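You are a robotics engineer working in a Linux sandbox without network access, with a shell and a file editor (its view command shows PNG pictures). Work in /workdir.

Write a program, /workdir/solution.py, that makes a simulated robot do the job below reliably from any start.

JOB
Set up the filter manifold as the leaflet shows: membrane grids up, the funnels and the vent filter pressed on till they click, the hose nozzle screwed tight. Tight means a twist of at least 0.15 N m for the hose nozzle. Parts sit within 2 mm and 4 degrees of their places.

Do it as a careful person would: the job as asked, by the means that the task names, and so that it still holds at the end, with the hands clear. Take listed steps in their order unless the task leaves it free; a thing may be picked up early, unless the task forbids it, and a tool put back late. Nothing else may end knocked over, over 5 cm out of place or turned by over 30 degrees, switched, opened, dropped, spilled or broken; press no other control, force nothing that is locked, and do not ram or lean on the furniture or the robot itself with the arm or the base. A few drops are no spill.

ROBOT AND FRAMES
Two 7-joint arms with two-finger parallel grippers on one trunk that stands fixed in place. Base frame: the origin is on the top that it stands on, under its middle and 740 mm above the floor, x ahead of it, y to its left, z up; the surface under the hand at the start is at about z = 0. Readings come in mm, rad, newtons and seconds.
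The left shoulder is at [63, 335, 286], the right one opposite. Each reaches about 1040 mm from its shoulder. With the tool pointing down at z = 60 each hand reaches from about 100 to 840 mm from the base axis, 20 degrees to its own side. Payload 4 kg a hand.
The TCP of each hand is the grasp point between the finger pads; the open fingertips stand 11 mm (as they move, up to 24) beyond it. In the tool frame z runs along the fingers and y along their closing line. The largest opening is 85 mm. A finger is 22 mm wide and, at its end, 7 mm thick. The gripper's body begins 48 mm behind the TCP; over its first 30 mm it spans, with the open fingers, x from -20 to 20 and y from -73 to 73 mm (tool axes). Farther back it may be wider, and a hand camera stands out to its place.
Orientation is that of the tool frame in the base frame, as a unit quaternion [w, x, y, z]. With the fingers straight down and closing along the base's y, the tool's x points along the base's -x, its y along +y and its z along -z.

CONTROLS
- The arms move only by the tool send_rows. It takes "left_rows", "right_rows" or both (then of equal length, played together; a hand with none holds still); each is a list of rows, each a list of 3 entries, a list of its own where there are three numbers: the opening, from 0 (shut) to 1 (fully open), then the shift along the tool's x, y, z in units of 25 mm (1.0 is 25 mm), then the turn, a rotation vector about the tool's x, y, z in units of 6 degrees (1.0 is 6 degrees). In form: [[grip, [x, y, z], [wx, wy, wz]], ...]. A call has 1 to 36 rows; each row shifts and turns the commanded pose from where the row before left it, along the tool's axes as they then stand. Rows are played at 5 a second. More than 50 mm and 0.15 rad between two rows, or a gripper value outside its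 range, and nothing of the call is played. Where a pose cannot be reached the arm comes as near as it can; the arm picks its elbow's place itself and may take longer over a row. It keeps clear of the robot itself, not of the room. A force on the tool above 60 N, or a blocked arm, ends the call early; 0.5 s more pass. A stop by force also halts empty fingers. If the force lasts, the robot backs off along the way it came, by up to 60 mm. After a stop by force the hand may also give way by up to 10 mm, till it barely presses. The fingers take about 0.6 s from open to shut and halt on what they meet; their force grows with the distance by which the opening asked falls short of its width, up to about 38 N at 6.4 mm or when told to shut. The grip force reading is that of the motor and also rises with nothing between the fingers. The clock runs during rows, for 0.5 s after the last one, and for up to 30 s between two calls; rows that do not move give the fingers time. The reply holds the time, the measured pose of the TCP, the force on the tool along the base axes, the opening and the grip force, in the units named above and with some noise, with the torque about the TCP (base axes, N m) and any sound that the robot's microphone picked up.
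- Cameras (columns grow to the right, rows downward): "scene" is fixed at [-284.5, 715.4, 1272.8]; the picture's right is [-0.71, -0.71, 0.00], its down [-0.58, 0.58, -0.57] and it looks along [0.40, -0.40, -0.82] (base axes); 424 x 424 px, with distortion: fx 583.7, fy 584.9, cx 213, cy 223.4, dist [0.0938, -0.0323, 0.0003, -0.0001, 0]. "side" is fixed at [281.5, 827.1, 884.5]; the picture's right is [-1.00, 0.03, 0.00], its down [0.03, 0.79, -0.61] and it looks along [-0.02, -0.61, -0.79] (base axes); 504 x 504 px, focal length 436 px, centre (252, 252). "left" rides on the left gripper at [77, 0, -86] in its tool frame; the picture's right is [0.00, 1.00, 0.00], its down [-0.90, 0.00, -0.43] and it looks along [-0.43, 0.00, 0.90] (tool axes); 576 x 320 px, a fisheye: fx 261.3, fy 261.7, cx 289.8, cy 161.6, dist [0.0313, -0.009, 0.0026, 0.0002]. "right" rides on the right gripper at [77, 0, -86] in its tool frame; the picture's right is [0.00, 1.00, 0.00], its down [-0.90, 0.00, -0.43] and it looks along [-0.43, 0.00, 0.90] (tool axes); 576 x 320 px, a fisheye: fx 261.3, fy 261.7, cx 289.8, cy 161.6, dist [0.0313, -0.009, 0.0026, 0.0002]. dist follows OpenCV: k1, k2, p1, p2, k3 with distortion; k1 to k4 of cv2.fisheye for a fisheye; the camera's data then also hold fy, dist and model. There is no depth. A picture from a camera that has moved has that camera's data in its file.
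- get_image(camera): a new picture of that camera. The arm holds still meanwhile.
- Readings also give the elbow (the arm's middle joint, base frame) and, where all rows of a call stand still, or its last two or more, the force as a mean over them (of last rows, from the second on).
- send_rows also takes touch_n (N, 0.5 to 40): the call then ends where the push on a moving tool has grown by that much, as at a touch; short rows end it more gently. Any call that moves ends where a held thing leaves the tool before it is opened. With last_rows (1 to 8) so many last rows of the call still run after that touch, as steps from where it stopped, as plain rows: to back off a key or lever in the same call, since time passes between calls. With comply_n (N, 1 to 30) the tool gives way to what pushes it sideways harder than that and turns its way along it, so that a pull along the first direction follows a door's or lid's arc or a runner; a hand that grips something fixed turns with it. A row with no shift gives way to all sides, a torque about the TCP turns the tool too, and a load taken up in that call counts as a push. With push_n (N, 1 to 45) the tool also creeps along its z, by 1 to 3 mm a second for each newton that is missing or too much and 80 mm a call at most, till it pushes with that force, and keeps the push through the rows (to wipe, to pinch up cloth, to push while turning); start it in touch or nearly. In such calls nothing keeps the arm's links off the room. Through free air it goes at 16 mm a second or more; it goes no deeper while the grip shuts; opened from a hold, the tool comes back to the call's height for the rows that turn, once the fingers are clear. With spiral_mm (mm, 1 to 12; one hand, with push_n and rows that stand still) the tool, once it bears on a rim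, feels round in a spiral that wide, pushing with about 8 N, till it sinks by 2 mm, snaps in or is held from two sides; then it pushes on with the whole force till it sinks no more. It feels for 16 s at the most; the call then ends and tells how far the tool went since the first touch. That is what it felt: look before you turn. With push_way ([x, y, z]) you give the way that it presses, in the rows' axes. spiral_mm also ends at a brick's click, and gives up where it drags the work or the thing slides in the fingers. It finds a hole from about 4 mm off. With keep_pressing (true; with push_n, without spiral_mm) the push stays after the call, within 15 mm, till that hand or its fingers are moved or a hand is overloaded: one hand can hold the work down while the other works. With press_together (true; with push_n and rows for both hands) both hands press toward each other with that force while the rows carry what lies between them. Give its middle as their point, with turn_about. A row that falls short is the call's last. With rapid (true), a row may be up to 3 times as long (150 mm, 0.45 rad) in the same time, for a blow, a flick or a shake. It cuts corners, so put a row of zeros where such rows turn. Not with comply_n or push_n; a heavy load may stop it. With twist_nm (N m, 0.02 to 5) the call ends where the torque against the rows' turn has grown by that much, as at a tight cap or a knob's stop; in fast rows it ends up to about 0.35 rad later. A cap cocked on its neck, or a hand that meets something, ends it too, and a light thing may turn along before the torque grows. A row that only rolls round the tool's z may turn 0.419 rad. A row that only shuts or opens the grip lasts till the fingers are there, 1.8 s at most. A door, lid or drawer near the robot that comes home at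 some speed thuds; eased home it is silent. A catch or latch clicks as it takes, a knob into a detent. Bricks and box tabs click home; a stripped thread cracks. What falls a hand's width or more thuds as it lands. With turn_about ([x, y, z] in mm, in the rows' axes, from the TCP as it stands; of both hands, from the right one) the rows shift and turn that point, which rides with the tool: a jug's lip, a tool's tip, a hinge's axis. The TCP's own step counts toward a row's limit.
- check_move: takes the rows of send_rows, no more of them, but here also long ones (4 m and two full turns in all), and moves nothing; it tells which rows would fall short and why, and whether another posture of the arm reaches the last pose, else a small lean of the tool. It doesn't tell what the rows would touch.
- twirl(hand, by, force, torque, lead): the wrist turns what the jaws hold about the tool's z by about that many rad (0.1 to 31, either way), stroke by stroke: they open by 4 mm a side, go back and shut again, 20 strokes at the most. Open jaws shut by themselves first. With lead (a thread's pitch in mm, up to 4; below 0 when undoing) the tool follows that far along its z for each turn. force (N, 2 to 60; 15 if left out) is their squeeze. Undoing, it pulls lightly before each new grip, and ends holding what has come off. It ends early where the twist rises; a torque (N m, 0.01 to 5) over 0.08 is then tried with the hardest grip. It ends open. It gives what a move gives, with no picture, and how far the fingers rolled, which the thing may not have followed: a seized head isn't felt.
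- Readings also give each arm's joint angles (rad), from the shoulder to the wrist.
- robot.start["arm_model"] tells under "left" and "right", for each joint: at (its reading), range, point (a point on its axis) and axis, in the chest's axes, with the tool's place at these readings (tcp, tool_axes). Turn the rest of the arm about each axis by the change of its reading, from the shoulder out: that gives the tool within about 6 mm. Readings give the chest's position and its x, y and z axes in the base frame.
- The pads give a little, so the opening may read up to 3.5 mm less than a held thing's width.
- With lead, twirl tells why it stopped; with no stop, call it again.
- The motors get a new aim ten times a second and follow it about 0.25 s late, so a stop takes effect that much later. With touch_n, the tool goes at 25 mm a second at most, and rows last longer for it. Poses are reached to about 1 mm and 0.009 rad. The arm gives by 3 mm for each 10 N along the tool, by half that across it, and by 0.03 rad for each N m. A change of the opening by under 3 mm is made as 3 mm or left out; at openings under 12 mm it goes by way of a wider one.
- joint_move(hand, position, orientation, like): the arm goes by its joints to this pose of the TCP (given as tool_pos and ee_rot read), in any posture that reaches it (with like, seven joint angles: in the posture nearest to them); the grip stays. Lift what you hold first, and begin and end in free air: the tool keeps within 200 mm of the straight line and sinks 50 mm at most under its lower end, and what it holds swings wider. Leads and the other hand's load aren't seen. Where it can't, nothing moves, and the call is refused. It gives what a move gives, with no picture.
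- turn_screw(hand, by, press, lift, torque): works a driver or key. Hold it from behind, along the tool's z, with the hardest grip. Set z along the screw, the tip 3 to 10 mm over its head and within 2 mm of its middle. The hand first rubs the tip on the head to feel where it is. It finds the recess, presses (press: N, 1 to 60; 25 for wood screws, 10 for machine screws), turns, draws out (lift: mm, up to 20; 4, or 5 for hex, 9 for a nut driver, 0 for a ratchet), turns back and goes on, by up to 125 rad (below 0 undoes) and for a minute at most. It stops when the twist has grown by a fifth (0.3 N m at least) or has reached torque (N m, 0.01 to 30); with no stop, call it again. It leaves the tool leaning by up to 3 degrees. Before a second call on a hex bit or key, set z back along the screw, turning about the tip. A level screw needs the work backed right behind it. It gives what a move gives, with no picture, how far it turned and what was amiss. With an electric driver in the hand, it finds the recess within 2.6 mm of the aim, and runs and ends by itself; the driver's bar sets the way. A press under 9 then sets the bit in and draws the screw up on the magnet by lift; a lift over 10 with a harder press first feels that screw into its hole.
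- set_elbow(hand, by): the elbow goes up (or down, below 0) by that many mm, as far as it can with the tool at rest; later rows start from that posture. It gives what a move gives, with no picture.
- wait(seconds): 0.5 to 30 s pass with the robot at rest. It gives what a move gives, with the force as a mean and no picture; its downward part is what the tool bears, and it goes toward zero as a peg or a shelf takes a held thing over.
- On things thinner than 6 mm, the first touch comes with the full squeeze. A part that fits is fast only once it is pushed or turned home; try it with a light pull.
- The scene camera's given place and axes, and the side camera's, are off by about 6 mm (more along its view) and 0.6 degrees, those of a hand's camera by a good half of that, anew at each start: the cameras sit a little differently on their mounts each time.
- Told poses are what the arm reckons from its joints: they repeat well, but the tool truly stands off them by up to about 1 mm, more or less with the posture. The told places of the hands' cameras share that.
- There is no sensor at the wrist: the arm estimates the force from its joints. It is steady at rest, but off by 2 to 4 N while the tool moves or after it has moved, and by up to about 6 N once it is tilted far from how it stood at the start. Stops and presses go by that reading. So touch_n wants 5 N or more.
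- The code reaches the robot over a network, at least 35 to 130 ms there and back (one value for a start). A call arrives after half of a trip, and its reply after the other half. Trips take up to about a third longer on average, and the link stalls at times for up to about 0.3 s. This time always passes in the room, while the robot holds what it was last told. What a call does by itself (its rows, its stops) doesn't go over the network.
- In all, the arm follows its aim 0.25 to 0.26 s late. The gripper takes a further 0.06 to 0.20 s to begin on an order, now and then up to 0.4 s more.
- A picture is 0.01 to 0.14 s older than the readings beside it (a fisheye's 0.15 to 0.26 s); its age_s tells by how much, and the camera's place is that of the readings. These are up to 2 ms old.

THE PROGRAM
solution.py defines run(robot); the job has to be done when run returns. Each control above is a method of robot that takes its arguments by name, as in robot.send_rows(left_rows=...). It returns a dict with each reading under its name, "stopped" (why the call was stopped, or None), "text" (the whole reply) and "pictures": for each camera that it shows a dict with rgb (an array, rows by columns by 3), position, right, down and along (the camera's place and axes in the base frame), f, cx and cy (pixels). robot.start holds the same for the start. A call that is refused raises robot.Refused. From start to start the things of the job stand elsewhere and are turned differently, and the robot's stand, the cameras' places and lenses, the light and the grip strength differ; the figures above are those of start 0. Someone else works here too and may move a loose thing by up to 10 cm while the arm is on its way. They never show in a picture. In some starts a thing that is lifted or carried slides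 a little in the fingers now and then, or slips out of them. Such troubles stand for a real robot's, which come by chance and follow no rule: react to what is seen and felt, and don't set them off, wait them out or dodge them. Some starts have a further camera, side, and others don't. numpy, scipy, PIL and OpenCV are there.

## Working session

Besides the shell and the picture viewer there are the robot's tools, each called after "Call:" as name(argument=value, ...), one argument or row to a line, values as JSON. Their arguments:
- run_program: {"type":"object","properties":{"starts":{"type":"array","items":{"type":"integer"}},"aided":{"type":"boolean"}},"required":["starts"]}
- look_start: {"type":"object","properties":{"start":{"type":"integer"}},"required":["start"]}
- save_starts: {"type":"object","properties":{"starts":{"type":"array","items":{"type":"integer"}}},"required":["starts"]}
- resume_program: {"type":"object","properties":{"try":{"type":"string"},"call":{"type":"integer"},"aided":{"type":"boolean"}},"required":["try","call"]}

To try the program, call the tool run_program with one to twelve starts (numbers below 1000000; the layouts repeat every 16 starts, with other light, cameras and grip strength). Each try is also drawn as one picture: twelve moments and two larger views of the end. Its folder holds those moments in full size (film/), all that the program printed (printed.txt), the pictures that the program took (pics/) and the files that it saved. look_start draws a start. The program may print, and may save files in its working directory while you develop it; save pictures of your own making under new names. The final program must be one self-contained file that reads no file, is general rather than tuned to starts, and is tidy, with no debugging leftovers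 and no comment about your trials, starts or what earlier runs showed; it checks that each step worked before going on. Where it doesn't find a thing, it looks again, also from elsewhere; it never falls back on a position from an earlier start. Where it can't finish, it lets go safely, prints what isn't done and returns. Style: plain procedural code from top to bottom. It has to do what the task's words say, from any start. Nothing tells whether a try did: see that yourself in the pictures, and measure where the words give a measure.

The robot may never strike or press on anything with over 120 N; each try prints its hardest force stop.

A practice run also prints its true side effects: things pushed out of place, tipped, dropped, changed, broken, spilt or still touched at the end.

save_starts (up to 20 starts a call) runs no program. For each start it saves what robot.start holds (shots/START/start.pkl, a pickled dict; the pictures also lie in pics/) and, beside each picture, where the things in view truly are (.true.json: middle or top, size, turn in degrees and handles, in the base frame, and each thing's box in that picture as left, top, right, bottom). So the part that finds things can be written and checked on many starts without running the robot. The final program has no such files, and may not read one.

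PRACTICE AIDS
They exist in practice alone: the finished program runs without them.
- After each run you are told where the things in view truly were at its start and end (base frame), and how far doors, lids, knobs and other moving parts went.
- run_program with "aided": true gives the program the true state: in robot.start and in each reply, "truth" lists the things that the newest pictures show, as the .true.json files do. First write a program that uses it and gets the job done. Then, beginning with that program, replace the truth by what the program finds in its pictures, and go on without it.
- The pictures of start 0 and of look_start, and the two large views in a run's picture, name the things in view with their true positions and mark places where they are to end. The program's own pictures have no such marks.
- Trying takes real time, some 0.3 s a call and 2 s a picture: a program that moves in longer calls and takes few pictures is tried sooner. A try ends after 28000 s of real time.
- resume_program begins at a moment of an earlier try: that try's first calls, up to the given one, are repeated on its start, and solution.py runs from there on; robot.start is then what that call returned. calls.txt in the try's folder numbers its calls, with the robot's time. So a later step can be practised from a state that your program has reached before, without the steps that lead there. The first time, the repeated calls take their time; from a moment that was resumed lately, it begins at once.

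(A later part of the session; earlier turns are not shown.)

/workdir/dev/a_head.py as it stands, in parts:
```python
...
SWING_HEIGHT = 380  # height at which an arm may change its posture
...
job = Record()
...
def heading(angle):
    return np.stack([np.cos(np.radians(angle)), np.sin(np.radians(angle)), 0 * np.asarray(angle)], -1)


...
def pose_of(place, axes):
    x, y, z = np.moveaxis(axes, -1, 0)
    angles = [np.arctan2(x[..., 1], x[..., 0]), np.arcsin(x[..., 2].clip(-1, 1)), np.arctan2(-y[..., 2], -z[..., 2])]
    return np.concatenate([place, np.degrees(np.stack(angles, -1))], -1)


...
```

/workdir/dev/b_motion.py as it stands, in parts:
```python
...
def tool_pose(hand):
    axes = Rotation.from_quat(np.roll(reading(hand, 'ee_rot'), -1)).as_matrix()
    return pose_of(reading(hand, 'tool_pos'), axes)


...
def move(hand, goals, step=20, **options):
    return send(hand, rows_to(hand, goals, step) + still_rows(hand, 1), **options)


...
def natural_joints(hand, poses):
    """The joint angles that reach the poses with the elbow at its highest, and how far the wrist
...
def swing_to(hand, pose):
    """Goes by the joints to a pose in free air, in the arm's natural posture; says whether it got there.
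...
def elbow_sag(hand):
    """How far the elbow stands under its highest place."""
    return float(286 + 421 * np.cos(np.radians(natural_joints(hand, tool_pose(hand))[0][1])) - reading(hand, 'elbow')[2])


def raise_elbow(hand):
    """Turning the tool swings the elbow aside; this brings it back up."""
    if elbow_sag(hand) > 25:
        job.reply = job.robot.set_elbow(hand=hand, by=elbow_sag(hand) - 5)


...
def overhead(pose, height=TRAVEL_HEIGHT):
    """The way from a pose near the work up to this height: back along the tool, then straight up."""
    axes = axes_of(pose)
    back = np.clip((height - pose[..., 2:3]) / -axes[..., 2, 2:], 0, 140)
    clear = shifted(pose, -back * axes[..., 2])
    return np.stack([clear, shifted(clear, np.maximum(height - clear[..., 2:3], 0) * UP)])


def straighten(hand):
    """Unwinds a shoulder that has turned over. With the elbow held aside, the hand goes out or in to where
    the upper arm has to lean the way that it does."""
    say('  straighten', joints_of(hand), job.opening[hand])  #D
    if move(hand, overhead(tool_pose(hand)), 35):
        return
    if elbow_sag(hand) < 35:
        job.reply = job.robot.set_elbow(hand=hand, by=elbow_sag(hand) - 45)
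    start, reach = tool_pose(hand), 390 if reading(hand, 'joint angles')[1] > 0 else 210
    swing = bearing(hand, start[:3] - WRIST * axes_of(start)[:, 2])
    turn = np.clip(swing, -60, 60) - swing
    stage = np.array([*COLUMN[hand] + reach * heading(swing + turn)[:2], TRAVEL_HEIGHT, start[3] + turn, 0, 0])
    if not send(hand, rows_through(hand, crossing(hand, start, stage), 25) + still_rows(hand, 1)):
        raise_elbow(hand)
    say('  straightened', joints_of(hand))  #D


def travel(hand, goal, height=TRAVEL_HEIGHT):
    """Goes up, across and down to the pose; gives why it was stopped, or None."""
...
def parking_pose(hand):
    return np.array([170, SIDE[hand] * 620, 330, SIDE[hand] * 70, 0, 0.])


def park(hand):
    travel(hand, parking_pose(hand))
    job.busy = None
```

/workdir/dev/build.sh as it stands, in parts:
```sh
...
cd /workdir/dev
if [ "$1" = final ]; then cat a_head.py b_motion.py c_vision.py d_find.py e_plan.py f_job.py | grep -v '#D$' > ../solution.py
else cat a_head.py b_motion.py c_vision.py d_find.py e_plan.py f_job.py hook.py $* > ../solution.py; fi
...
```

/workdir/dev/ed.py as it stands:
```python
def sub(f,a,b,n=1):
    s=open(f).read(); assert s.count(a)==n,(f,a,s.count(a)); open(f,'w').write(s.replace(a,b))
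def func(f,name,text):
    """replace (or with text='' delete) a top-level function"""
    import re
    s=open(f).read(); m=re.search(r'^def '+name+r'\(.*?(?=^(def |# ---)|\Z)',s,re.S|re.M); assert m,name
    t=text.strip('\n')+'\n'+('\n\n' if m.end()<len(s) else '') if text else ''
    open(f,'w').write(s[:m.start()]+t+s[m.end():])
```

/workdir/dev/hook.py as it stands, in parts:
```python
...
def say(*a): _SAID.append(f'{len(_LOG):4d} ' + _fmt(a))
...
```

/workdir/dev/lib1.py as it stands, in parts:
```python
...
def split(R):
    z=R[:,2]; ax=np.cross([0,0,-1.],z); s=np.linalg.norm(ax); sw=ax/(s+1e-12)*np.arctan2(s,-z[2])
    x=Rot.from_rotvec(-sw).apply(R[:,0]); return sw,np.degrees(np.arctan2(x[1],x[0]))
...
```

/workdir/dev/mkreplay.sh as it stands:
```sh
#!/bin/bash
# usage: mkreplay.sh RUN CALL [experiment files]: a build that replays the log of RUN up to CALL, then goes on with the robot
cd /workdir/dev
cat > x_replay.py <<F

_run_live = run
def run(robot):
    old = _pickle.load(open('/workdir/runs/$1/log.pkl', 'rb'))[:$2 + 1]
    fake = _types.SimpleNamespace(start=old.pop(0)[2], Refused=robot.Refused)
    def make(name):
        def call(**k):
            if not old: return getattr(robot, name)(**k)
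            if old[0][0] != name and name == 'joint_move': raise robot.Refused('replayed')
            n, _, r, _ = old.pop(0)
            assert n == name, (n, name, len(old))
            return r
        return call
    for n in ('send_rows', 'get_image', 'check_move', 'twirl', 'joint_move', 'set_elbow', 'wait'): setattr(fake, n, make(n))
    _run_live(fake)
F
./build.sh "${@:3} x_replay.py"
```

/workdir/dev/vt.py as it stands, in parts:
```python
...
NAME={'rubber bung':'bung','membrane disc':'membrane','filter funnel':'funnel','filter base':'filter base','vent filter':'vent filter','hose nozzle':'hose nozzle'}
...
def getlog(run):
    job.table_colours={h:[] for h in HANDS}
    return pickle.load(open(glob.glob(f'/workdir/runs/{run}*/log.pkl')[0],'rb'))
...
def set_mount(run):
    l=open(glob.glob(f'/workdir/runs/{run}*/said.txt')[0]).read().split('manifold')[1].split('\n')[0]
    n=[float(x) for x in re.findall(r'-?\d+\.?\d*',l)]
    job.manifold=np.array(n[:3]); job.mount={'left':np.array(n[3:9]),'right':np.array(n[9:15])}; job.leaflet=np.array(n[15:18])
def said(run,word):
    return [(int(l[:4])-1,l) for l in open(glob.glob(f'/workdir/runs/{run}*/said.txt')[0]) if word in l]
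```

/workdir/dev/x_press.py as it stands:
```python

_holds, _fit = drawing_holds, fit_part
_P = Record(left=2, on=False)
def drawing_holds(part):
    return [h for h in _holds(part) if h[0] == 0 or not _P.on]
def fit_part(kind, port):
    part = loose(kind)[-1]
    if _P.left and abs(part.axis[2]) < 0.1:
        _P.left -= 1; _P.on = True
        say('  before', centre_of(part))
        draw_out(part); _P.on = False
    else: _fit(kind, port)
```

```bash
cd /workdir/dev; cat t51.py; python3 - <<'E'
from vt import *
L=getlog('051_start85')
for i in list(range(643,700)):
    l=L[i]; r=l[2]
    if 'left_tool_pos' not in r: print(i,l[0]); continue
    h='left' if ('left_rows' in l[1] or l[1].get('hand')=='left' or l[1].get('camera')=='left') else 'right'
    if h!='left': continue
    p=pose_of(np.array(r[h+'_tool_pos'],float),Rotation.from_quat(np.roll(r[h+'_ee_rot'],-1)).as_matrix())
    print(i,l[0],l[1].get('by',''),[w.split(':')[0] for w in l[3]][-5:-1],p.round(),np.degrees(r[h+'_joint angles']).round(),np.round(r[h+'_elbow']),'nat',natural_joints(h,p)[0].round(),(r.get('stopped') or '')[:50])
E
```

```text
from vt import *
L=getlog(sys.argv[1]); a,b=int(sys.argv[2]),int(sys.argv[3])
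for i in range(a,b):
    n,k,r,who=L[i]
    if n=='get_image': continue
    h=k.get('hand') or ('left' if 'left_rows' in k else 'right')
    ax=Rotation.from_quat(np.roll(r[h+'_ee_rot'],-1)).as_matrix(); p=pose_of(np.array(r[h+'_tool_pos']),ax)
    print(i,n[:6],h,p.round(),np.degrees(r[h+'_joint angles']).round(),natural_joints(h,p)[0].round()[:2],r['stopped'] or '',' '.join(w.split(':')[0] for w in who[3:]))
643 send_rows  ['search_for', 'examine', 'close_views', 'travel'] [  72. -141.  300. -121.   40.    0.] [ 66.   7.  -4. 115. -48.  41.  84.] [ 86. 284. 703.] nat [ 69.   7.  -0. 115. -49.  41.  84.] 
644 send_rows  ['examine', 'close_views', 'travel', 'move'] [  31. -219.   96. -120.   40.   -1.] [  71.   38.  -12.  118. -110.   20.  147.] [150.  87. 618.] nat [  79.   37.   -0.  118. -107.   26.  142.] 
645 get_image
646 send_rows  ['draw_out', 'travel', 'park', 'travel'] [ 77. 529. 318.   0.  15.  -0.] [ 137.  -50.  -43.  117.  -31.  117. -175.] [304. 547. 551.] nat [-107.  -13.    0.  118.  -14.   80.  110.] 
647 send_rows  ['draw_out', 'travel', 'park', 'travel'] [ 77. 529. 317.   0.  15.  -0.] [ 137.  -50.  -43.  117.  -31.  118. -175.] [304. 547. 551.] nat [-108.  -13.    0.  118.  -14.   80.  111.] 
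648 set_elbow 140.25792440821442 ['draw_out', 'travel', 'park', 'travel'] [ 76. 529. 317.   0.  15.  -0.] [ 137.  -50.  -43.  117.  -31.  118. -175.] [304. 547. 551.] nat [-108.  -13.    0.  118.  -14.   80.  111.] 
649 send_rows  ['travel', 'park', 'travel', 'move'] [ 76. 529. 317.   0.  15.  -0.] [ 137.  -50.  -43.  117.  -31.  118. -175.] [304. 547. 551.] nat [-108.  -13.    0.  118.  -14.   80.  111.] 
667 get_image
670 get_image
673 send_rows  ['draw_out', 'travel', 'straighten', 'move'] [ 77. 529. 317.   1.  15.  -0.] [ 137.  -50.  -43.  117.  -31.  118. -175.] [304. 549. 550.] nat [-108.  -13.    0.  118.  -14.   80.  110.] 
674 send_rows  ['fit_part', 'draw_out', 'travel', 'straighten'] [140. 537. 307. 112.   6.   0.] [175. -55. -38. 118. -36. 103.  37.] [408. 351. 521.] nat [-63. -14.   0. 119.   5.  72. -50.] 
675 send_rows  ['fit_part', 'draw_out', 'travel', 'straighten'] [160. 514. 301. -28.   1.  -0.] [175. -55. -40. 118. -34. 108. 175.] [408. 351. 521.] nat [-63. -13.   0. 119.  -1.  74.  91.] 
676 set_elbow 170.77526235939763 ['fit_part', 'draw_out', 'travel', 'straighten'] [160. 514. 301. -28.   1.  -0.] [175. -55. -40. 118. -34. 108. 175.] [408. 351. 521.] nat [-63. -13.   0. 119.  -1.  74.  91.] 
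677 send_rows  ['set_up', 'fit_part', 'draw_out', 'travel'] [166. 506. 301. -26.   0.  -0.] [175. -58. -38. 118. -33. 110. 175.] [418. 352. 505.] nat [-59. -13.   0. 119.  -0.  74.  85.] 
678 set_elbow 186.5156111684185 ['set_up', 'fit_part', 'draw_out', 'travel'] [166. 506. 301. -26.   0.  -0.] [175. -58. -38. 118. -33. 110. 175.] [418. 352. 506.] nat [-59. -13.   0. 119.  -0.  74.  85.] 
679 send_rows  ['fit_part', 'draw_out', 'travel', 'move'] [166. 504. 301. -26.   0.  -1.] [175. -58. -38. 118. -33. 111. 175.] [419. 351. 504.] nat [-59. -13.   0. 119.  -0.  75.  84.] 
680 send_rows  ['fit_part', 'draw_out', 'nudge', 'move'] [182. 509. 338. -26.  -0.  -1.] [175. -57. -36. 111. -33. 117. 172.] [416. 351. 510.] nat [-56. -12.   0. 111.  -0.  82.  81.] 
681 send_rows  ['close_views', 'travel', 'straighten', 'move'] [182. 509. 338. -26.   0.  -1.] [175. -57. -36. 111. -33. 117. 172.] [415. 351. 510.] nat [-56. -12.   0. 112.  -0.  82.  82.] 
682 send_rows  ['examine', 'close_views', 'travel', 'straighten'] [177. 504. 300. -25.  -0.  -0.] [175. -60. -36. 118. -34. 113. 175.] [427. 353. 491.] nat [-56. -13.   0. 119.   0.  74.  81.] 
683 set_elbow 200.9945577503977 ['examine', 'close_views', 'travel', 'straighten'] [177. 504. 300. -25.  -0.  -0.] [175. -60. -36. 118. -34. 113. 175.] [427. 353. 491.] nat [-56. -13.   0. 119.   0.  74.  81.] 
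684 send_rows  ['draw_out', 'examine', 'close_views', 'travel'] [185. 495. 300. -24.  -0.   0.] [175. -63. -34. 118. -33. 115. 175.] [435. 354. 476.] nat [-52. -13.   0. 119.   0.  74.  76.] 
685 set_elbow 215.17477540206562 ['draw_out', 'examine', 'close_views', 'travel'] [185. 495. 300. -24.  -0.   0.] [175. -63. -34. 118. -33. 115. 175.] [435. 354. 476.] nat [-52. -13.   0. 119.   0.  74.  76.] 
686 send_rows  ['examine', 'close_views', 'travel', 'move'] [185. 492. 300. -23.  -1.  -0.] [175. -63. -34. 118. -33. 116. 175.] [436. 353. 474.] nat [-52. -13.   0. 119.   1.  75.  75.] 
687 get_image
688 send_rows  ['close_views', 'travel', 'straighten', 'move'] [185. 492. 300. -23.  -1.  -0.] [175. -63. -34. 118. -33. 116. 175.] [436. 353. 474.] nat [-52. -13.   0. 119.   1.  75.  75.] 
689 send_rows  ['examine', 'close_views', 'travel', 'straighten'] [191. 494. 300. -23.   0.   0.] [175. -63. -34. 118. -34. 116. 174.] [436. 353. 474.] nat [-52. -13.   0. 119.  -0.  74.  75.] 
690 set_elbow 217.72276649852733 ['examine', 'close_views', 'travel', 'straighten'] [191. 494. 300. -23.   0.   0.] [175. -63. -34. 118. -34. 116. 174.] [436. 353. 474.] nat [-52. -13.   0. 119.  -0.  74.  75.] 
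691 send_rows  ['draw_out', 'examine', 'close_views', 'travel'] [193. 489. 300. -22.  -0.   0.] [175. -64. -32. 118. -33. 117. 175.] [439. 353. 466.] nat [-50. -13.   0. 119.   0.  74.  72.] 
692 set_elbow 224.82984060560864 ['draw_out', 'examine', 'close_views', 'travel'] [193. 490. 300. -22.  -0.   0.] [175. -64. -32. 118. -33. 117. 175.] [439. 354. 467.] nat [-50. -13.   0. 119.   0.  74.  72.] 
693 send_rows  ['examine', 'close_views', 'travel', 'move'] [191. 487. 299. -22.  -0.   0.] [176. -64. -32. 119. -32. 117. 175.] [439. 352. 467.] nat [-50. -14.   0. 120.   0.  74.  72.] 
694 get_image
695 send_rows  ['park', 'travel', 'straighten', 'move'] [191. 487. 300. -22.  -0.   0.] [176. -64. -32. 119. -32. 117. 175.] [439. 352. 467.] nat [-50. -14.   0. 119.   0.  74.  72.] 
696 send_rows  ['travel', 'park', 'travel', 'straighten'] [193. 489. 300. -22.  -0.  -0.] [175. -64. -33. 118. -33. 118. 175.] [439. 356. 467.] nat [-50. -13.   0. 119.  -0.  74.  72.] 
697 set_elbow 224.60896529108527 ['travel', 'park', 'travel', 'straighten'] [193. 489. 300. -22.  -0.  -0.] [175. -64. -32. 118. -33. 118. 175.] [439. 355. 467.] nat [-50. -13.   0. 119.   0.  74.  72.] 
698 send_rows  ['look_from', 'travel', 'park', 'travel'] [170. 621. 331.  70.   0.  -0.] [158. -59. -49. 101. -47. 118.  76.] [399. 459. 500.] nat [-70.   0.   0. 102.  -0.  78.  -0.] 
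699 set_elbow 201.98707901957027 ['look_from', 'travel', 'park', 'travel'] [170. 620. 331.  70.   0.  -0.] [175. -36. -68. 100. -34.  94.  49.] [314. 341. 621.] nat [-69.   0.   0. 102.  -0.  78.  -0.] 
```

```bash
cd /workdir; grep -H "straightened" runs/0[3-5]*/said.txt | sed 's/[][]/ /g' | awk '{j1=$4<0?-$4:$4; j3=$6<0?-$6:$6; n++; if(j1>75||j3>70) print} END{print n}' | cut -c1-150; grep -H "TRAVEL\|CARRY" runs/04[3-9]*/said.txt | cut -c1-200; cat dev/x_unw.py
```

```text
runs/033_start60/said.txt:   5   straightened  80 -1 28 109 1 72 -18 
runs/034_start55/said.txt:   3   straightened  174 0 -177 108 0 72 10 
runs/035_start55/said.txt:   5   straightened  176 -63 -47 107 -44 117 87 
runs/036_start55/said.txt:   3   straightened  149 -1 -147 107 -1 72 9 
runs/037_start55/said.txt:   3   straightened  149 -1 -147 107 0 72 9 
runs/038_start0/said.txt: 227   straightened  80 -15 26 119 7 75 24 
runs/040_start60/said.txt:   4   straightened  88 -16 27 120 8 74 -30 
runs/041_start60/said.txt:   4   straightened  101 -18 36 120 11 75 -35 
runs/043_start66/said.txt:  40   straightened  -48 23 -128 118 18 77 108 
runs/046_start66/said.txt:  40   straightened  -48 23 -128 118 18 77 108 
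runs/047_start67/said.txt: 284   straightened  -47 23 -128 118 18 77 14 
runs/048_start74/said.txt: 281   straightened  -48 22 -128 118 18 77 -25 
runs/049_start83/said.txt: 295   straightened  -49 22 -128 118 18 77 17 
runs/049_start90/said.txt:  95   straightened  130 23 142 120 -14 79 152 
runs/049_start91/said.txt:  20   straightened  -119 -13 -159 94 -5 74 -40 
runs/051_start85/said.txt: 677   straightened  175 -55 -40 118 -34 108 175 
runs/051_start85/said.txt: 684   straightened  175 -60 -36 118 -34 113 175 
runs/051_start85/said.txt: 691   straightened  175 -63 -34 118 -34 116 174 
runs/051_start85/said.txt: 698   straightened  175 -64 -32 118 -33 118 175 
runs/051_start85/said.txt: 727   straightened  175 -58 -39 118 -34 110 88 
runs/051_start85/said.txt: 733   straightened  175 -64 -33 118 -33 118 94 
142
runs/043_start65/said.txt: 979   CARRY fell short [28.6 -7.8 -107.7 -43.8 0.09 0.42] [-33 -15 -129 117 44 58 -109]

def _run(robot):
    vars(job).update(robot=robot, reply=robot.start, busy='left', clicked=False, things=[], stands=[], refused=[],
                     opening={'left': 0, 'right': 85}, mount={hand: np.zeros(6) for hand in HANDS}, lost_at=np.zeros(3))
    def jm(hand, pose, like):
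        turn = np.roll(Rotation.from_matrix(axes_of(pose)).as_quat(), 1)
        try:
            job.reply = robot.joint_move(hand=hand, position=pose[:3].tolist(), orientation=turn.tolist(), like=np.radians(like).tolist())
            print('ok', hand, pose.round(), 'like', np.round(like), '->', joints_of(hand), job.reply['stopped'], job.reply['text'][:100].replace('\n', ' ') * 0)
        except robot.Refused as e: print('refused', hand, pose.round(), 'like', np.round(like), joints_of(hand), str(e)[:260])
    job.reply = robot.wait(seconds=0.5)

    def st(t, hand): print(t, tool_pose(hand).round(), joints_of(hand), natural_joints(hand, tool_pose(hand))[0].round())
    def el(hand, by): job.reply = robot.set_elbow(hand=hand, by=by); st(f'elbow {by}', hand)

    straighten('left'); st('straight', 'left')
    for hand, goal in (('right', [286, 505, 120, 60, 32, 0]), ('right', [300, -110, 320, 0, 8, 0]), ('right', [64, 144, 307, 19, 32, 0]), ('right', [300, -330, 320, 0, 8, 0]), ('right', [250, 200, 320, 100, -30, 0]), ('right', [270, -540, 320, 0, 8, 0]), ('right', [250, 200, 320, 0, 0, 0]), ('right', [130, -600, 320, -70, 8, 0])):
        print(travel(hand, goal)); st('went', hand)
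    print(*_SAID, sep='\n')
```

```bash
cd /workdir/dev; cat > /tmp/e5.py <<'E'
from ed import *
sub('b_motion.py','''    the upper arm has to lean the way that it does."""''','''    the upper arm has to lean the way that it does. An arm that sticks at a joint's limit is swung by its joints."""''')
sub('b_motion.py','''        raise_elbow(hand)
    say('  straightened\'''','''        raise_elbow(hand)
    if elbow_sag(hand) > 80 and not move(hand, overhead(tool_pose(hand), SWING_HEIGHT), 25):
        swing_to(hand, overhead(stage, SWING_HEIGHT)[-1])
    say('  straightened\'''')
func('b_motion.py','park','''
def park(hand):
    if travel(hand, parking_pose(hand)):
        straighten(hand)
        travel(hand, parking_pose(hand))
    job.busy = None
''')
E
PYTHONPATH=. python3 /tmp/e5.py; tail -22 b_motion.py; ./mkreplay.sh 049_start85 645 x_old049.py x_press.py
```

```text
    start, goal = tool_pose(hand), np.array(goal, float)
    up, down = overhead(start, height), np.vstack([overhead(goal, height)[::-1], goal])
    across = crossing(hand, up[-1], down[0])
    down[:, 3] = across[-1, 3]
    stopped = send(hand, rows_through(hand, np.vstack([start, up, across]), 40 if job.opening[hand] else 25))
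    if not stopped:
        raise_elbow(hand)
        stopped = move(hand, down, 35)
    if not stopped and np.abs(gap_to(hand, goal)).max() > 8:
        return 'fell short'
    return stopped


def parking_pose(hand):
    return np.array([170, SIDE[hand] * 620, 330, SIDE[hand] * 70, 0, 0.])


def park(hand):
    if travel(hand, parking_pose(hand)):
        straighten(hand)
        travel(hand, parking_pose(hand))
    job.busy = None
1868 ../solution.py
```

Call:
resume_program(
  try="049_start85",
  call=645,
  aided=true,
)

```text
start 85: the program ran to its end; ended at 1487 s after 138 calls; force stops 0; side effects: none; picture: runs/052_start85/film.png
truly, at the start (base frame, mm): steel manifold middle [198.0, 162.0, 51.0], turned -94.0 degrees; rubber bung middle [181.0, 414.0, 15.0], turned -101.0 degrees; rubber bung middle [77.0, 493.0, 15.0], turned -75.0 degrees; rubber bung middle [178.0, 528.0, 15.0], turned -54.0 degrees; filter base middle [346.0, 591.0, 28.0], turned -118.0 degrees; filter base middle [316.0, 534.0, 28.0], turned -118.0 degrees; filter base middle [285.0, 476.0, 28.0], turned -118.0 degrees; membrane disc middle [304.0, -122.0, 25.0], turned -86.0 degrees; membrane disc middle [309.0, -187.0, 25.0], turned -86.0 degrees; membrane disc middle [314.0, -252.0, 25.0], turned -86.0 degrees; filter funnel middle [85.0, -105.0, 34.0], turned -71.0 degrees; filter funnel middle [216.0, -172.0, 34.0], turned -106.0 degrees; filter funnel middle [71.0, -222.0, 34.0], turned -70.0 degrees; vent filter middle [102.0, 583.0, 28.0], turned -98.0 degrees; hose nozzle middle [307.0, -38.0, 21.0], turned -60.0 degrees; leaflet middle [508.0, 148.0, 133.0], turned -91.0 degrees
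truly, at the end (base frame, mm): steel manifold middle [198.0, 162.0, 51.0], turned -94.0 degrees; rubber bung middle [204.0, 261.0, 101.0], turned 158.0 degrees; rubber bung middle [198.0, 162.0, 101.0], turned -141.0 degrees; rubber bung middle [191.0, 62.0, 101.0], turned -106.0 degrees; filter base middle [191.0, 62.0, 111.0], turned 61.0 degrees; filter base middle [199.0, 162.0, 111.0], turned 137.0 degrees; filter base middle [204.0, 261.0, 111.0], turned -147.0 degrees; membrane disc middle [191.0, 62.0, 134.0], turned -161.0 degrees; membrane disc middle [199.0, 162.0, 134.0], turned -27.0 degrees; membrane disc middle [204.0, 260.0, 134.0], turned -10.0 degrees; filter funnel middle [191.0, 62.0, 161.0], turned 34.0 degrees; filter funnel middle [199.0, 162.0, 161.0], turned 135.0 degrees; filter funnel middle [204.0, 261.0, 161.0], turned 29.0 degrees; vent filter middle [208.0, 327.0, 86.0], turned -54.0 degrees; hose nozzle middle [187.0, -3.0, 89.0], turned -29.0 degrees; vent block middle [102.0, 583.0, 9.0], turned -98.0 degrees
calls 771 pics 66 cpu 115
```

```bash
cd /workdir; sed -n '/^ 646/,$p' runs/052_start85/said.txt | cut -c1-200
```

```text
 646   examine funnel [2.0 -270.0 27.8] [13.5 -267.0 27.8] [-0.83 -0.56 0.01] 0.51 err [-1.7 -0.90 0.10] tilt 90 89
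 646   ring 41.1 4.1
 646   before [-14.7 -285.9 28.2]
 646   DRAW right [-15.7 -279.8 82.7 63.8 -48.0 0.00] [74.8 50.0 0.00] 0
 650   straighten [137 -50 -43 117 -31 118 -175] 85
 655   REFUSED joint_move it found no way there; nothing moved [175 -50 -36 104 -30 117 172]
 655   swing refused [165.0 511.9 380.0 -47.5 0.00 0.00]
 655   REFUSED joint_move it found no way there; nothing moved [175 -50 -36 104 -30 117 172]
 655   swing refused [130.0 511.9 380.0 -47.5 0.00 0.00]
 655   REFUSED joint_move it found no way there; nothing moved [175 -50 -36 104 -30 117 172]
 655   swing refused [105.0 511.9 410.0 -47.5 0.00 0.00]
 655   REFUSED joint_move it found no way there; nothing moved [175 -50 -36 104 -30 117 172]
 655   swing refused [150.0 511.9 420.0 -47.5 0.00 0.00]
 655   REFUSED joint_move it found no way there; nothing moved [175 -50 -36 104 -30 117 172]
 655   swing refused [195.0 511.9 395.0 -47.5 0.00 0.00]
 655   REFUSED joint_move it found no way there; nothing moved [175 -50 -36 104 -30 117 172]
 655   swing refused [145.0 511.9 355.0 -47.5 0.00 0.00]
 655   straightened [175 -50 -36 104 -30 117 172]
 655   straighten [175 -50 -36 104 -30 117 172] 85
 659   REFUSED joint_move it found no way there; nothing moved [176 -50 -36 104 -31 117 173]
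 659   swing refused [165.0 511.9 380.0 -29.7 0.00 0.00]
 659   REFUSED joint_move it found no way there; nothing moved [176 -50 -36 104 -31 117 173]
 659   swing refused [130.0 511.9 380.0 -29.7 0.00 0.00]
 659   REFUSED joint_move it found no way there; nothing moved [176 -50 -36 104 -31 117 173]
 659   swing refused [105.0 511.9 410.0 -29.7 0.00 0.00]
 659   REFUSED joint_move it found no way there; nothing moved [176 -50 -36 104 -31 117 173]
 659   swing refused [150.0 511.9 420.0 -29.7 0.00 0.00]
 659   REFUSED joint_move it found no way there; nothing moved [176 -50 -36 104 -31 117 173]
 659   swing refused [195.0 511.9 395.0 -29.7 0.00 0.00]
 659   REFUSED joint_move it found no way there; nothing moved [176 -50 -36 104 -31 117 173]
 659   swing refused [145.0 511.9 355.0 -29.7 0.00 0.00]
 659   straightened [176 -50 -36 104 -31 117 173]
 662   straighten [3 -3 70 103 3 78 -4] 0
 666   straightened [-10 -18 35 120 11 75 -19]
 676   lowered [0.41 -0.66 -3.2 0.40 -0.04 0.31] [1.4 0.50 5.9] False False
 677   pinched [-0.91 1.7 3.1 -0.48 0.46 -0.34] 0.00 [-2.6 0.60 13.6]
 678   drawn [-74.3 -47.2 5.3 -0.52 0.69 -0.66] [-6.3 -0.70 10.4] None
 685   straighten [175 -37 -68 100 -34 95 49] 85
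 689   REFUSED joint_move it found no way there; nothing moved [175 -52 -35 105 -31 118 85]
 689   swing refused [165.0 511.9 380.0 60.9 0.00 0.00]
 691   straightened [-66 -14 -4 105 -1 89 1]
 695   examine funnel [59.6 -238.7 22.9] [87.4 -205.5 27.0] [-0.84 -0.55 0.01] 0.48 err [-1.1 -0.10 0.20] tilt 90 89
 695   ring 59.3 1.9
 695   before [58.9 -224.1 28.2]
 695   DRAW left [60.1 -225.6 84.1 18.1 -40.0 0.00] [75.4 49.1 0.00] 0
 706   lowered [0.05 0.10 -4.7 -0.31 -0.18 -0.37] [-0.70 -0.60 1.3] False False
 707   pinched [-0.15 0.40 4.8 0.14 -0.06 0.22] 0.00 [-3.0 1.3 5.4]
 708   drawn [-74.7 -47.2 5.0 0.45 0.18 0.42] [-5.1 -1.6 9.5] None
 716   examine funnel [133.5 -176.9 23.2] [109.7 -192.0 27.0] [0.85 0.52 0.01] 0.43 err [-0.20 -0.30 0.40] tilt 89 89
 716   ring 0.00 63.7
 716 funnel 100 pass left 90.0 8.0 [147.2 -169.2 42.2 -148.7 -0.82 -0.00] 1.5 t 1380.8
 719   sight funnel [165.6 -156.3 29.1] [-2.2 0.36 -0.34] 0.44 err [-2.2 -0.50 1.6] tilt 91 89
 727   shut 54.0 34.7 [-0.40 0.10 0.30]
 735   hold [-0.69 0.07 0.63] [-0.00 0.00 -0.45] 0.47 0.47 54.0 err [0.50 -1.1 1.7] tilt 45 43
 738   taken 54.8 [-0.90 -0.70 -1.6] 54.0
 742   carry 275
 745   hold [0.54 0.24 -0.00] [-0.20 -0.53 -0.03] 0.66 0.66 54.8 err [-0.10 0.80 2.5] tilt 1 1
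 745   support membrane [-1.2 -2.8 0.00] 0.70
 745   grid 19.8
 751   lowered [0.28 0.52 7.2 0.02 0.41 -0.01] [0.80 0.40 0.60] True False
 752   lowered [-0.02 1.0 2.5 0.00 0.04 0.27] [0.00 -0.60 1.2] True False
 764   pressed 12 16.7 True
```

```bash
cd /workdir/dev; export OMP_NUM_THREADS=1; cat > t71.py <<'E'
from vt import *
for path in sorted(glob.glob('/workdir/runs/04[789]*/said.txt')+glob.glob('/workdir/runs/05[012]*/said.txt')):
    run=path.split('/')[3]; L=getlog(run); set_mount(run)
    T=[l[2]['truth'] for l in L if isinstance(l[2],dict) and l[2].get('truth')]
    tm=[t for TT in T for t in TT if 'manifold' in t['name']][-1]
    out=[]
    for port in (-100,0,100):
        b=np.array([*tm['centre'][:2],0])+port*heading(tm['yaw']+180); last={}
        for TT in T:
            for t in TT:
                k=NAME.get(t['name'])
                if k and np.linalg.norm((t['centre']-b)[:2])<6 and abs(t['centre'][2]-{'bung':101,'filter base':111,'membrane':134,'funnel':161}.get(k,0))<4: last[k]=t
        out.append(' '.join('%s%.1f/%d'%(k[0]+k[-1],np.linalg.norm((t['centre']-b)[:2]),t['tilt']) for k,t in last.items()))
    print(run,' | '.join(out))
E
python3 t71.py
```

```text
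047_start67 bg0.8/0 fe1.2/0 me1.2/0 fl1.2/0 | bg1.0/0 fe1.0/0 me1.0/0 fl1.0/0 | bg0.3/0 fe1.5/0 me0.9/0 fl1.5/0
047_start68 bg0.3/0 fe0.3/0 me0.3/0 fl0.3/0 | bg1.0/0 fe1.0/0 me2.0/0 fl1.0/0 | bg0.8/0 fe1.1/0 me1.1/0 fl1.1/0
047_start69 bg0.2/0 fe0.2/0 me0.2/0 fl0.2/0 | bg1.0/0 fe1.0/0 me2.0/0 fl1.0/0 | bg1.0/0 fe1.0/0 me1.0/0 fl1.0/0
047_start70 bg0.1/0 fe1.5/0 me1.0/0 fl1.5/0 | bg1.0/0 fe1.0/0 me1.0/0 fl1.0/0 | bg1.0/0 fe1.0/0 me2.2/0 fl1.0/0
048_start71 bg0.8/0 fe1.6/0 me1.6/0 fl1.6/0 | bg1.4/0 fe1.4/0 me1.4/0 fl1.4/0 | bg0.7/0 fe0.7/0 me1.6/0 fl0.7/0
048_start72 bg0.5/0 fe0.5/0 me1.2/0 fl0.5/0 | bg0.0/0 fe0.0/0 me1.0/0 fl0.0/0 | bg1.2/0 fe1.2/0 me1.8/0 fl1.2/0
048_start73 bg0.7/0 fe0.8/0 me0.8/0 fl0.8/0 | bg1.0/0 fe1.0/0 me1.0/0 fl1.0/0 | bg1.5/0 fe1.6/0 me1.6/0 fl1.6/0
048_start74 bg0.5/0 fe0.5/0 me1.2/0 fl0.5/0 | bg1.0/0 fe2.0/0 me2.0/0 fl2.0/0 | bg1.1/0 fe1.1/0 me1.1/0 fl1.1/0
048_start75 bg1.5/0 fe1.5/0 me0.5/0 fl1.5/0 | bg0.0/0 fe1.0/0 me1.0/0 fl1.0/0 | bg1.2/0 fe1.2/0 me2.1/0 fl1.2/0
048_start76 bg1.2/0 fe1.4/0 me1.2/0 fl1.4/0 | bg1.4/0 fe1.4/0 me2.2/0 fl1.4/0 | bg0.9/0 fe1.9/0 me1.9/0 fl1.9/0
048_start77 bg1.3/0 fe1.3/0 me1.3/0 fl1.3/0 | bg0.0/0 fe1.0/0 me1.0/0 fl1.0/0 | bg1.1/0 fe1.1/0 me1.1/0 fl1.1/0
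048_start78 bg0.3/0 fe0.3/0 me0.3/0 fl0.3/0 | bg0.0/0 fe0.0/0 me1.0/0 fl0.0/0 | bg1.2/0 fe2.0/0 me2.0/0 fl2.0/0
048_start79 bg0.7/0 fe0.7/0 me0.7/0 fl0.7/0 | bg1.0/0 fe1.0/0 me1.0/0 fl1.0/0 | bg0.6/0 fe1.5/0 me0.6/0 fl1.5/0
048_start80 bg0.8/0 fe0.8/0 me1.4/0 fl0.8/0 | bg0.0/0 fe1.0/0 me1.0/0 fl1.0/0 | bg1.2/0 fe1.2/0 me1.2/0 fl1.2/0
048_start81 bg1.0/0 fe2.0/0 me1.0/0 fl2.0/0 | bg0.0/0 fe1.0/0 me1.4/0 fl1.0/0 | bg2.1/0 fe2.1/0 me2.1/0 fl2.1/0
048_start82 bg1.7/0 fe1.7/0 me2.0/0 fl1.7/0 | bg1.0/0 fe1.4/0 me1.4/0 fl1.4/0 | bg0.7/0 fe0.7/0 me0.3/0 fl0.7/0
049_start73 bg0.7/0 fe0.8/0 me0.8/0 fl0.8/0 | bg1.0/0 fe1.4/0 me1.0/0 fl1.4/0 | bg1.6/0 fe1.5/0 me1.5/0 fl1.5/0
049_start74 bg0.5/0 fe0.5/0 me0.5/0 fl0.5/0 | bg1.4/0 fe1.0/0 me2.0/0 fl1.0/0 | bg1.2/0 fe1.2/0 me1.2/0 fl1.2/0
049_start76 bg0.9/0 fe0.9/0 me0.9/0 fl0.9/0 | bg0.0/0 fe1.0/0 me1.0/0 fl1.0/0 | bg0.8/0 fe1.8/0 me1.8/0 fl1.8/0
049_start83 bg0.9/0 fe0.9/0 me1.2/0 fl0.9/0 | bg1.4/0 fe1.4/0 me1.4/0 fl1.4/0 | bg0.3/0 fe1.2/0 me1.2/0 fl1.2/0
049_start84 bg0.8/0 fe0.8/0 me0.8/0 fl0.8/0 | bg0.0/0 fe0.0/0 me0.0/0 fl0.0/0 | bg0.3/0 fe0.3/0 me1.2/0 fl0.3/0
049_start85 bg0.2/0 fe0.2/0 me0.2/0 fl0.2/0 | bg0.0/0 fe1.0/0 me1.0/0 fl1.0/0 | bg0.8/0 fe0.8/0 me0.8/0
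049_start86 bg0.1/0 fe0.1/0 me0.1/0 fl0.1/0 | bg1.0/0 fe1.0/0 me2.0/0 fl1.0/0 | bg0.1/0 fe1.5/0 me1.5/0 fl1.5/0
049_start87 bg1.5/0 fe0.6/0 me1.5/0 fl0.6/0 | bg0.0/0 fe1.0/0 me1.0/0 fl1.0/0 | bg0.6/0 fe0.6/0 me0.6/0 fl0.6/0
049_start88 bg0.5/0 fe0.5/0 me0.5/0 fl0.5/0 | bg0.0/0 fe1.0/0 me1.4/0 fl1.0/0 | bg1.2/0 fe1.2/0 me1.2/0 fl1.2/0
049_start89 bg0.6/0 fe0.7/0 me0.7/0 fl0.7/0 | bg0.0/0 fe0.0/0 me0.0/0 fl0.0/0 | bg0.6/0 fe0.6/0 me0.6/0 fl0.6/0
049_start90 bg0.5/0 fe0.5/0 me0.5/0 fl0.5/0 | bg0.0/0 fe0.0/0 me1.4/0 fl0.0/0 | bg1.5/0 fe0.5/0 me1.2/0 fl0.5/0
049_start91 bg0.5/0 fe0.5/0 me0.5/0 fl0.5/0 | bg0.0/0 fe0.0/0 me1.0/0 fl0.0/0 | bg0.5/0 fe0.5/0 me1.1/0 fl0.5/0
050_start85 bg0.2/0 fe0.2/0 me0.2/0 fl0.2/0 | bg0.0/0 fe1.0/0 me1.0/0 fl1.0/0 | bg0.2/0 fe0.2/0 me0.2/0 fl0.2/0
051_start85 bg0.2/0 fe0.2/0 me0.2/0 fl0.2/0 | bg0.0/0 fe1.0/0 me1.0/0 fl1.0/0 | bg0.2/0 fe0.2/0 me0.2/0 fl0.2/0
052_start85 bg0.2/0 fe0.2/0 me0.2/0 fl0.2/0 | bg0.0/0 fe1.0/0 me1.0/0 fl1.0/0 | bg1.2/0 fe1.2/0 me2.0/0 fl1.2/0
```

```bash
cd /workdir/dev && ls && wc -l a_head.py b_motion.py c_vision.py d_find.py e_plan.py f_job.py && cat build.sh && cat b_motion.py
```

```text
a_head.py
b_motion.py
ba0.py
ba1.py
ba2.py
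build.sh
c_vision.py
cal.pkl
cam0.py
col.py
common.py
d_find.py
digest.py
e_plan.py
ed.py
f_job.py
hook.py
lay.py
lib0.py
lib1.py
mkreplay.sh
old
sh.py
su.py
t1.py
t10.py
t11.py
t12.py
t13.py
t14.py
t15.py
t16.py
t17.py
t18.py
t19.py
t2.py
t20.py
t21.py
t22.py
t23.py
t24.py
t3.py
t30.py
t31.py
t32.py
t33.py
t34.py
t35.py
t36.py
t37.py
t38.py
t39.py
t4.py
t40.py
t41.py
t42.py
t43.py
t44.py
t45.py
t46.py
t47.py
t48.py
t49.py
t5.py
t50.py
t51.py
t52.py
t53.py
t54.py
t55.py
t56.py
t57.py
t58.py
t59.py
t6.py
t60.py
t61.py
t62.py
t63.py
t64.py
t65.py
t66.py
t67.py
t68.py
t69.py
t7.py
t70.py
t71.py
t8.py
t9.py
t_survey.py
t_survey2.py
vt.py
walls.py
x_drop.py
x_first.py
x_jm.py
x_nofunnel.py
x_nozzle.py
x_old049.py
x_press.py
x_rand.py
x_replay.py
x_screw.py
x_sw.py
x_sw2.py
x_sw3.py
x_sw4.py
x_under.py
x_unw.py
  172 a_head.py
  202 b_motion.py
  225 c_vision.py
  160 d_find.py
  315 e_plan.py
  671 f_job.py
 1745 total
#!/bin/bash
cd /workdir/dev
if [ "$1" = final ]; then cat a_head.py b_motion.py c_vision.py d_find.py e_plan.py f_job.py | grep -v '#D$' > ../solution.py
else cat a_head.py b_motion.py c_vision.py d_find.py e_plan.py f_job.py hook.py $* > ../solution.py; fi
python3 -m py_compile ../solution.py && wc -l ../solution.py


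# ---------------------------------------------------------------- moving

def reading(hand, name):
    return np.array(job.reply[f'{hand}_{name}'], float)


def tool_pose(hand):
    axes = Rotation.from_quat(np.roll(reading(hand, 'ee_rot'), -1)).as_matrix()
    return pose_of(reading(hand, 'tool_pos'), axes)


def shifted(pose, shift):
    return pose + np.concatenate([shift, 0 * shift], -1)


def gap_to(hand, goal):
    gap = goal - tool_pose(hand)
    return np.append(gap[:3], wrap(gap[3:]))


def still_rows(hand, count):
    return [[job.opening[hand] / 85, [0, 0, 0], [0, 0, 0]]] * count


def rows_through(hand, poses, step, turn=7):
    """Rows that follow the line through the poses, in steps of at most so many mm and degrees."""
    change = np.diff(poses, axis=0)
    turning = np.hypot(change[:, 4], np.abs(change[:, 3]) + np.abs(change[:, 5]))
    effort = np.maximum(np.linalg.norm(change[:, :3], axis=1) / step, turning / turn)
    total = np.append(0, np.cumsum(effort + 1e-9))
    marks = np.linspace(0, total[-1], int(total[-1]) + 2)
    poses = np.stack([np.interp(marks, total, column) for column in np.transpose(poses)], 1)
    axes = axes_of(poses)
    shifts = np.einsum('nij,ni->nj', axes[:-1], np.diff(poses[:, :3], axis=0)) / 25
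    turns = Rotation.from_matrix(axes[:-1].transpose(0, 2, 1) @ axes[1:]).as_rotvec(degrees=True) / 6
    return [[job.opening[hand] / 85, shift.tolist(), turn.tolist()] for shift, turn in zip(shifts, turns)]


def rows_to(hand, goals, step, turn=7):
    poses = np.vstack([tool_pose(hand), goals])
    poses[:, 3:] = np.unwrap(poses[:, 3:], period=360, axis=0)
    return rows_through(hand, poses, step, turn)


def send(hand, rows, **options):
    """Plays the rows; gives why they were stopped, or None."""
    for first in range(0, len(rows), 36):
        job.reply = job.robot.send_rows(**{f'{hand}_rows': rows[first:first + 36]}, **options)
        job.clicked |= any(sound in job.reply['text'] for sound in ('snap', 'click'))
        if job.reply['stopped']:
            break
    if 'left the tool' in (job.reply['stopped'] or ''):
        job.lost_at = reading(hand, 'tool_pos')
        say('  SLIP', job.lost_at)  #D
    return job.reply['stopped']


def move(hand, goals, step=20, **options):
    return send(hand, rows_to(hand, goals, step) + still_rows(hand, 1), **options)


def nudge(hand, shift, step=20, **options):
    return move(hand, shifted(tool_pose(hand), shift), step, **options)


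def settle(hand, goal):
    """Goes to the pose and works off what the joints leave of the way."""
    stopped = move(hand, goal, 10)
    for _ in range(5):
        gap = gap_to(hand, goal)
        if stopped or (np.hypot(gap[0], gap[1]) < 0.35 and abs(gap[2]) < 0.6 and np.abs(gap[4:]).max() < 0.5):
            break
        stopped = move(hand, tool_pose(hand) + 0.6 * gap)
    return stopped


def set_opening(hand, width):
    job.opening[hand] = float(np.clip(width, 0, 85))
    send(hand, still_rows(hand, 2))


def natural_joints(hand, poses):
    """The joint angles that reach the poses with the elbow at its highest, and how far the wrist
    then stands from the shoulder, in all and seen from above."""
    axes = axes_of(poses)
    wrist = poses[..., :3] - WRIST * axes[..., 2]
    out, rise = np.linalg.norm(wrist[..., :2] - COLUMN[hand], axis=-1), wrist[..., 2] - 286
    span = np.hypot(out, rise)
    elbow = np.degrees(np.arccos(np.clip((span ** 2 - 421 ** 2 - 314 ** 2) / (2 * 421 * 314), -1, 1)))
    inner = np.arccos(np.clip((span ** 2 + 421 ** 2 - 314 ** 2) / (2 * 421 * span), -1, 1))
    shoulder, swing = np.degrees(np.arctan2(out, rise) - inner), bearing(hand, wrist)
    forearm = Rotation.from_euler('ZY', np.stack([swing, shoulder + elbow], -1), degrees=True).as_matrix()
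    rest = np.swapaxes(forearm, -1, -2) @ axes * [-1, -1, 1]
    first, bend, roll = np.degrees([np.arctan2(rest[..., 1, 2], rest[..., 0, 2]), np.arccos(rest[..., 2, 2].clip(-1, 1)),
                                    np.arctan2(rest[..., 2, 1], -rest[..., 2, 0])])
    side = SIDE[hand]
    return np.stack([-side * swing, shoulder, 0 * swing, elbow, side * first, bend, side * roll], -1), span, out


def swing_to(hand, pose):
    """Goes by the joints to a pose in free air, in the arm's natural posture; says whether it got there.
    Where the robot finds no way, it goes by a place nearby."""
    for shift in np.array([[0, 0, 0], [-35, 0, 0], [-60, 0, 30], [-15, 0, 40], [30, 0, 15], [-20, 0, -25]]):
        near = shifted(pose, shift)
        turn = np.roll(Rotation.from_matrix(axes_of(near)).as_quat(), 1)
        try:
            job.reply = job.robot.joint_move(hand=hand, position=near[:3].tolist(), orientation=turn.tolist(),
                                             like=np.radians(natural_joints(hand, near)[0]).tolist())
        except job.robot.Refused:
            say('  swing refused', near)  #D
            continue
        return not (job.reply['stopped'] or shift.any() and move(hand, pose))
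    return False


def elbow_sag(hand):
    """How far the elbow stands under its highest place."""
    return float(286 + 421 * np.cos(np.radians(natural_joints(hand, tool_pose(hand))[0][1])) - reading(hand, 'elbow')[2])


def raise_elbow(hand):
    """Turning the tool swings the elbow aside; this brings it back up."""
    if elbow_sag(hand) > 25:
        job.reply = job.robot.set_elbow(hand=hand, by=elbow_sag(hand) - 5)


def crossing(hand, start, goal):
    """Poses from start to goal that keep off the columns and the mast and don't wind the wrist up."""
    goal, joints = np.array(goal, float), np.degrees(reading(hand, 'joint angles'))
    wound = -SIDE[hand] * (joints[4] + joints[6])
    wound += wrap(start[3] - bearing(hand, start) - wound)
    goal[3] = start[3] - wound - bearing(hand, start) + bearing(hand, goal) + wrap(goal[3] - bearing(hand, goal))
    poses = np.linspace(start, goal, 60)
    for centre in (COLUMN[hand] + WRIST * axes_of(poses)[:, :2, 2], *COLUMN.values(), np.zeros(2)):
        offset = poses[:, :2] - centre
        gap = np.linalg.norm(offset, axis=1)
        wanted = np.maximum(gap, np.minimum(200, np.linspace(gap[0], gap[-1], len(gap))))
        poses[:, :2] = centre + offset * (wanted / gap)[:, None]
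    return poses


def overhead(pose, height=TRAVEL_HEIGHT):
    """The way from a pose near the work up to this height: back along the tool, then straight up."""
    axes = axes_of(pose)
    back = np.clip((height - pose[..., 2:3]) / -axes[..., 2, 2:], 0, 140)
    clear = shifted(pose, -back * axes[..., 2])
    return np.stack([clear, shifted(clear, np.maximum(height - clear[..., 2:3], 0) * UP)])


def straighten(hand):
    """Unwinds a shoulder that has turned over. With the elbow held aside, the hand goes out or in to where
    the upper arm has to lean the way that it does. An arm that sticks at a joint's limit is swung by its joints."""
    say('  straighten', joints_of(hand), job.opening[hand])  #D
    if move(hand, overhead(tool_pose(hand)), 35):
        return
    if elbow_sag(hand) < 35:
        job.reply = job.robot.set_elbow(hand=hand, by=elbow_sag(hand) - 45)
    start, reach = tool_pose(hand), 390 if reading(hand, 'joint angles')[1] > 0 else 210
    swing = bearing(hand, start[:3] - WRIST * axes_of(start)[:, 2])
    turn = np.clip(swing, -60, 60) - swing
    stage = np.array([*COLUMN[hand] + reach * heading(swing + turn)[:2], TRAVEL_HEIGHT, start[3] + turn, 0, 0])
    if not send(hand, rows_through(hand, crossing(hand, start, stage), 25) + still_rows(hand, 1)):
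        raise_elbow(hand)
    if elbow_sag(hand) > 80 and not move(hand, overhead(tool_pose(hand), SWING_HEIGHT), 25):
        swing_to(hand, overhead(stage, SWING_HEIGHT)[-1])
    say('  straightened', joints_of(hand))  #D


def travel(hand, goal, height=TRAVEL_HEIGHT):
    """Goes up, across and down to the pose; gives why it was stopped, or None."""
    if job.busy == OTHER[hand]:
        park(OTHER[hand])
    job.busy = hand
    first, _, third = np.degrees(reading(hand, 'joint angles')[:3])
    ahead = first + SIDE[hand] * (bearing(hand, tool_pose(hand)) - bearing(hand, goal))
    if max(abs(first), abs(ahead)) > 150 or job.opening[hand] and abs(third) > 115:
        straighten(hand)
        height = TRAVEL_HEIGHT
    start, goal = tool_pose(hand), np.array(goal, float)
    up, down = overhead(start, height), np.vstack([overhead(goal, height)[::-1], goal])
    across = crossing(hand, up[-1], down[0])
    down[:, 3] = across[-1, 3]
    stopped = send(hand, rows_through(hand, np.vstack([start, up, across]), 40 if job.opening[hand] else 25))
    if not stopped:
        raise_elbow(hand)
        stopped = move(hand, down, 35)
    if not stopped and np.abs(gap_to(hand, goal)).max() > 8:
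        return 'fell short'
    return stopped


def parking_pose(hand):
    return np.array([170, SIDE[hand] * 620, 330, SIDE[hand] * 70, 0, 0.])


def park(hand):
    if travel(hand, parking_pose(hand)):
        straighten(hand)
        travel(hand, parking_pose(hand))
    job.busy = None
```

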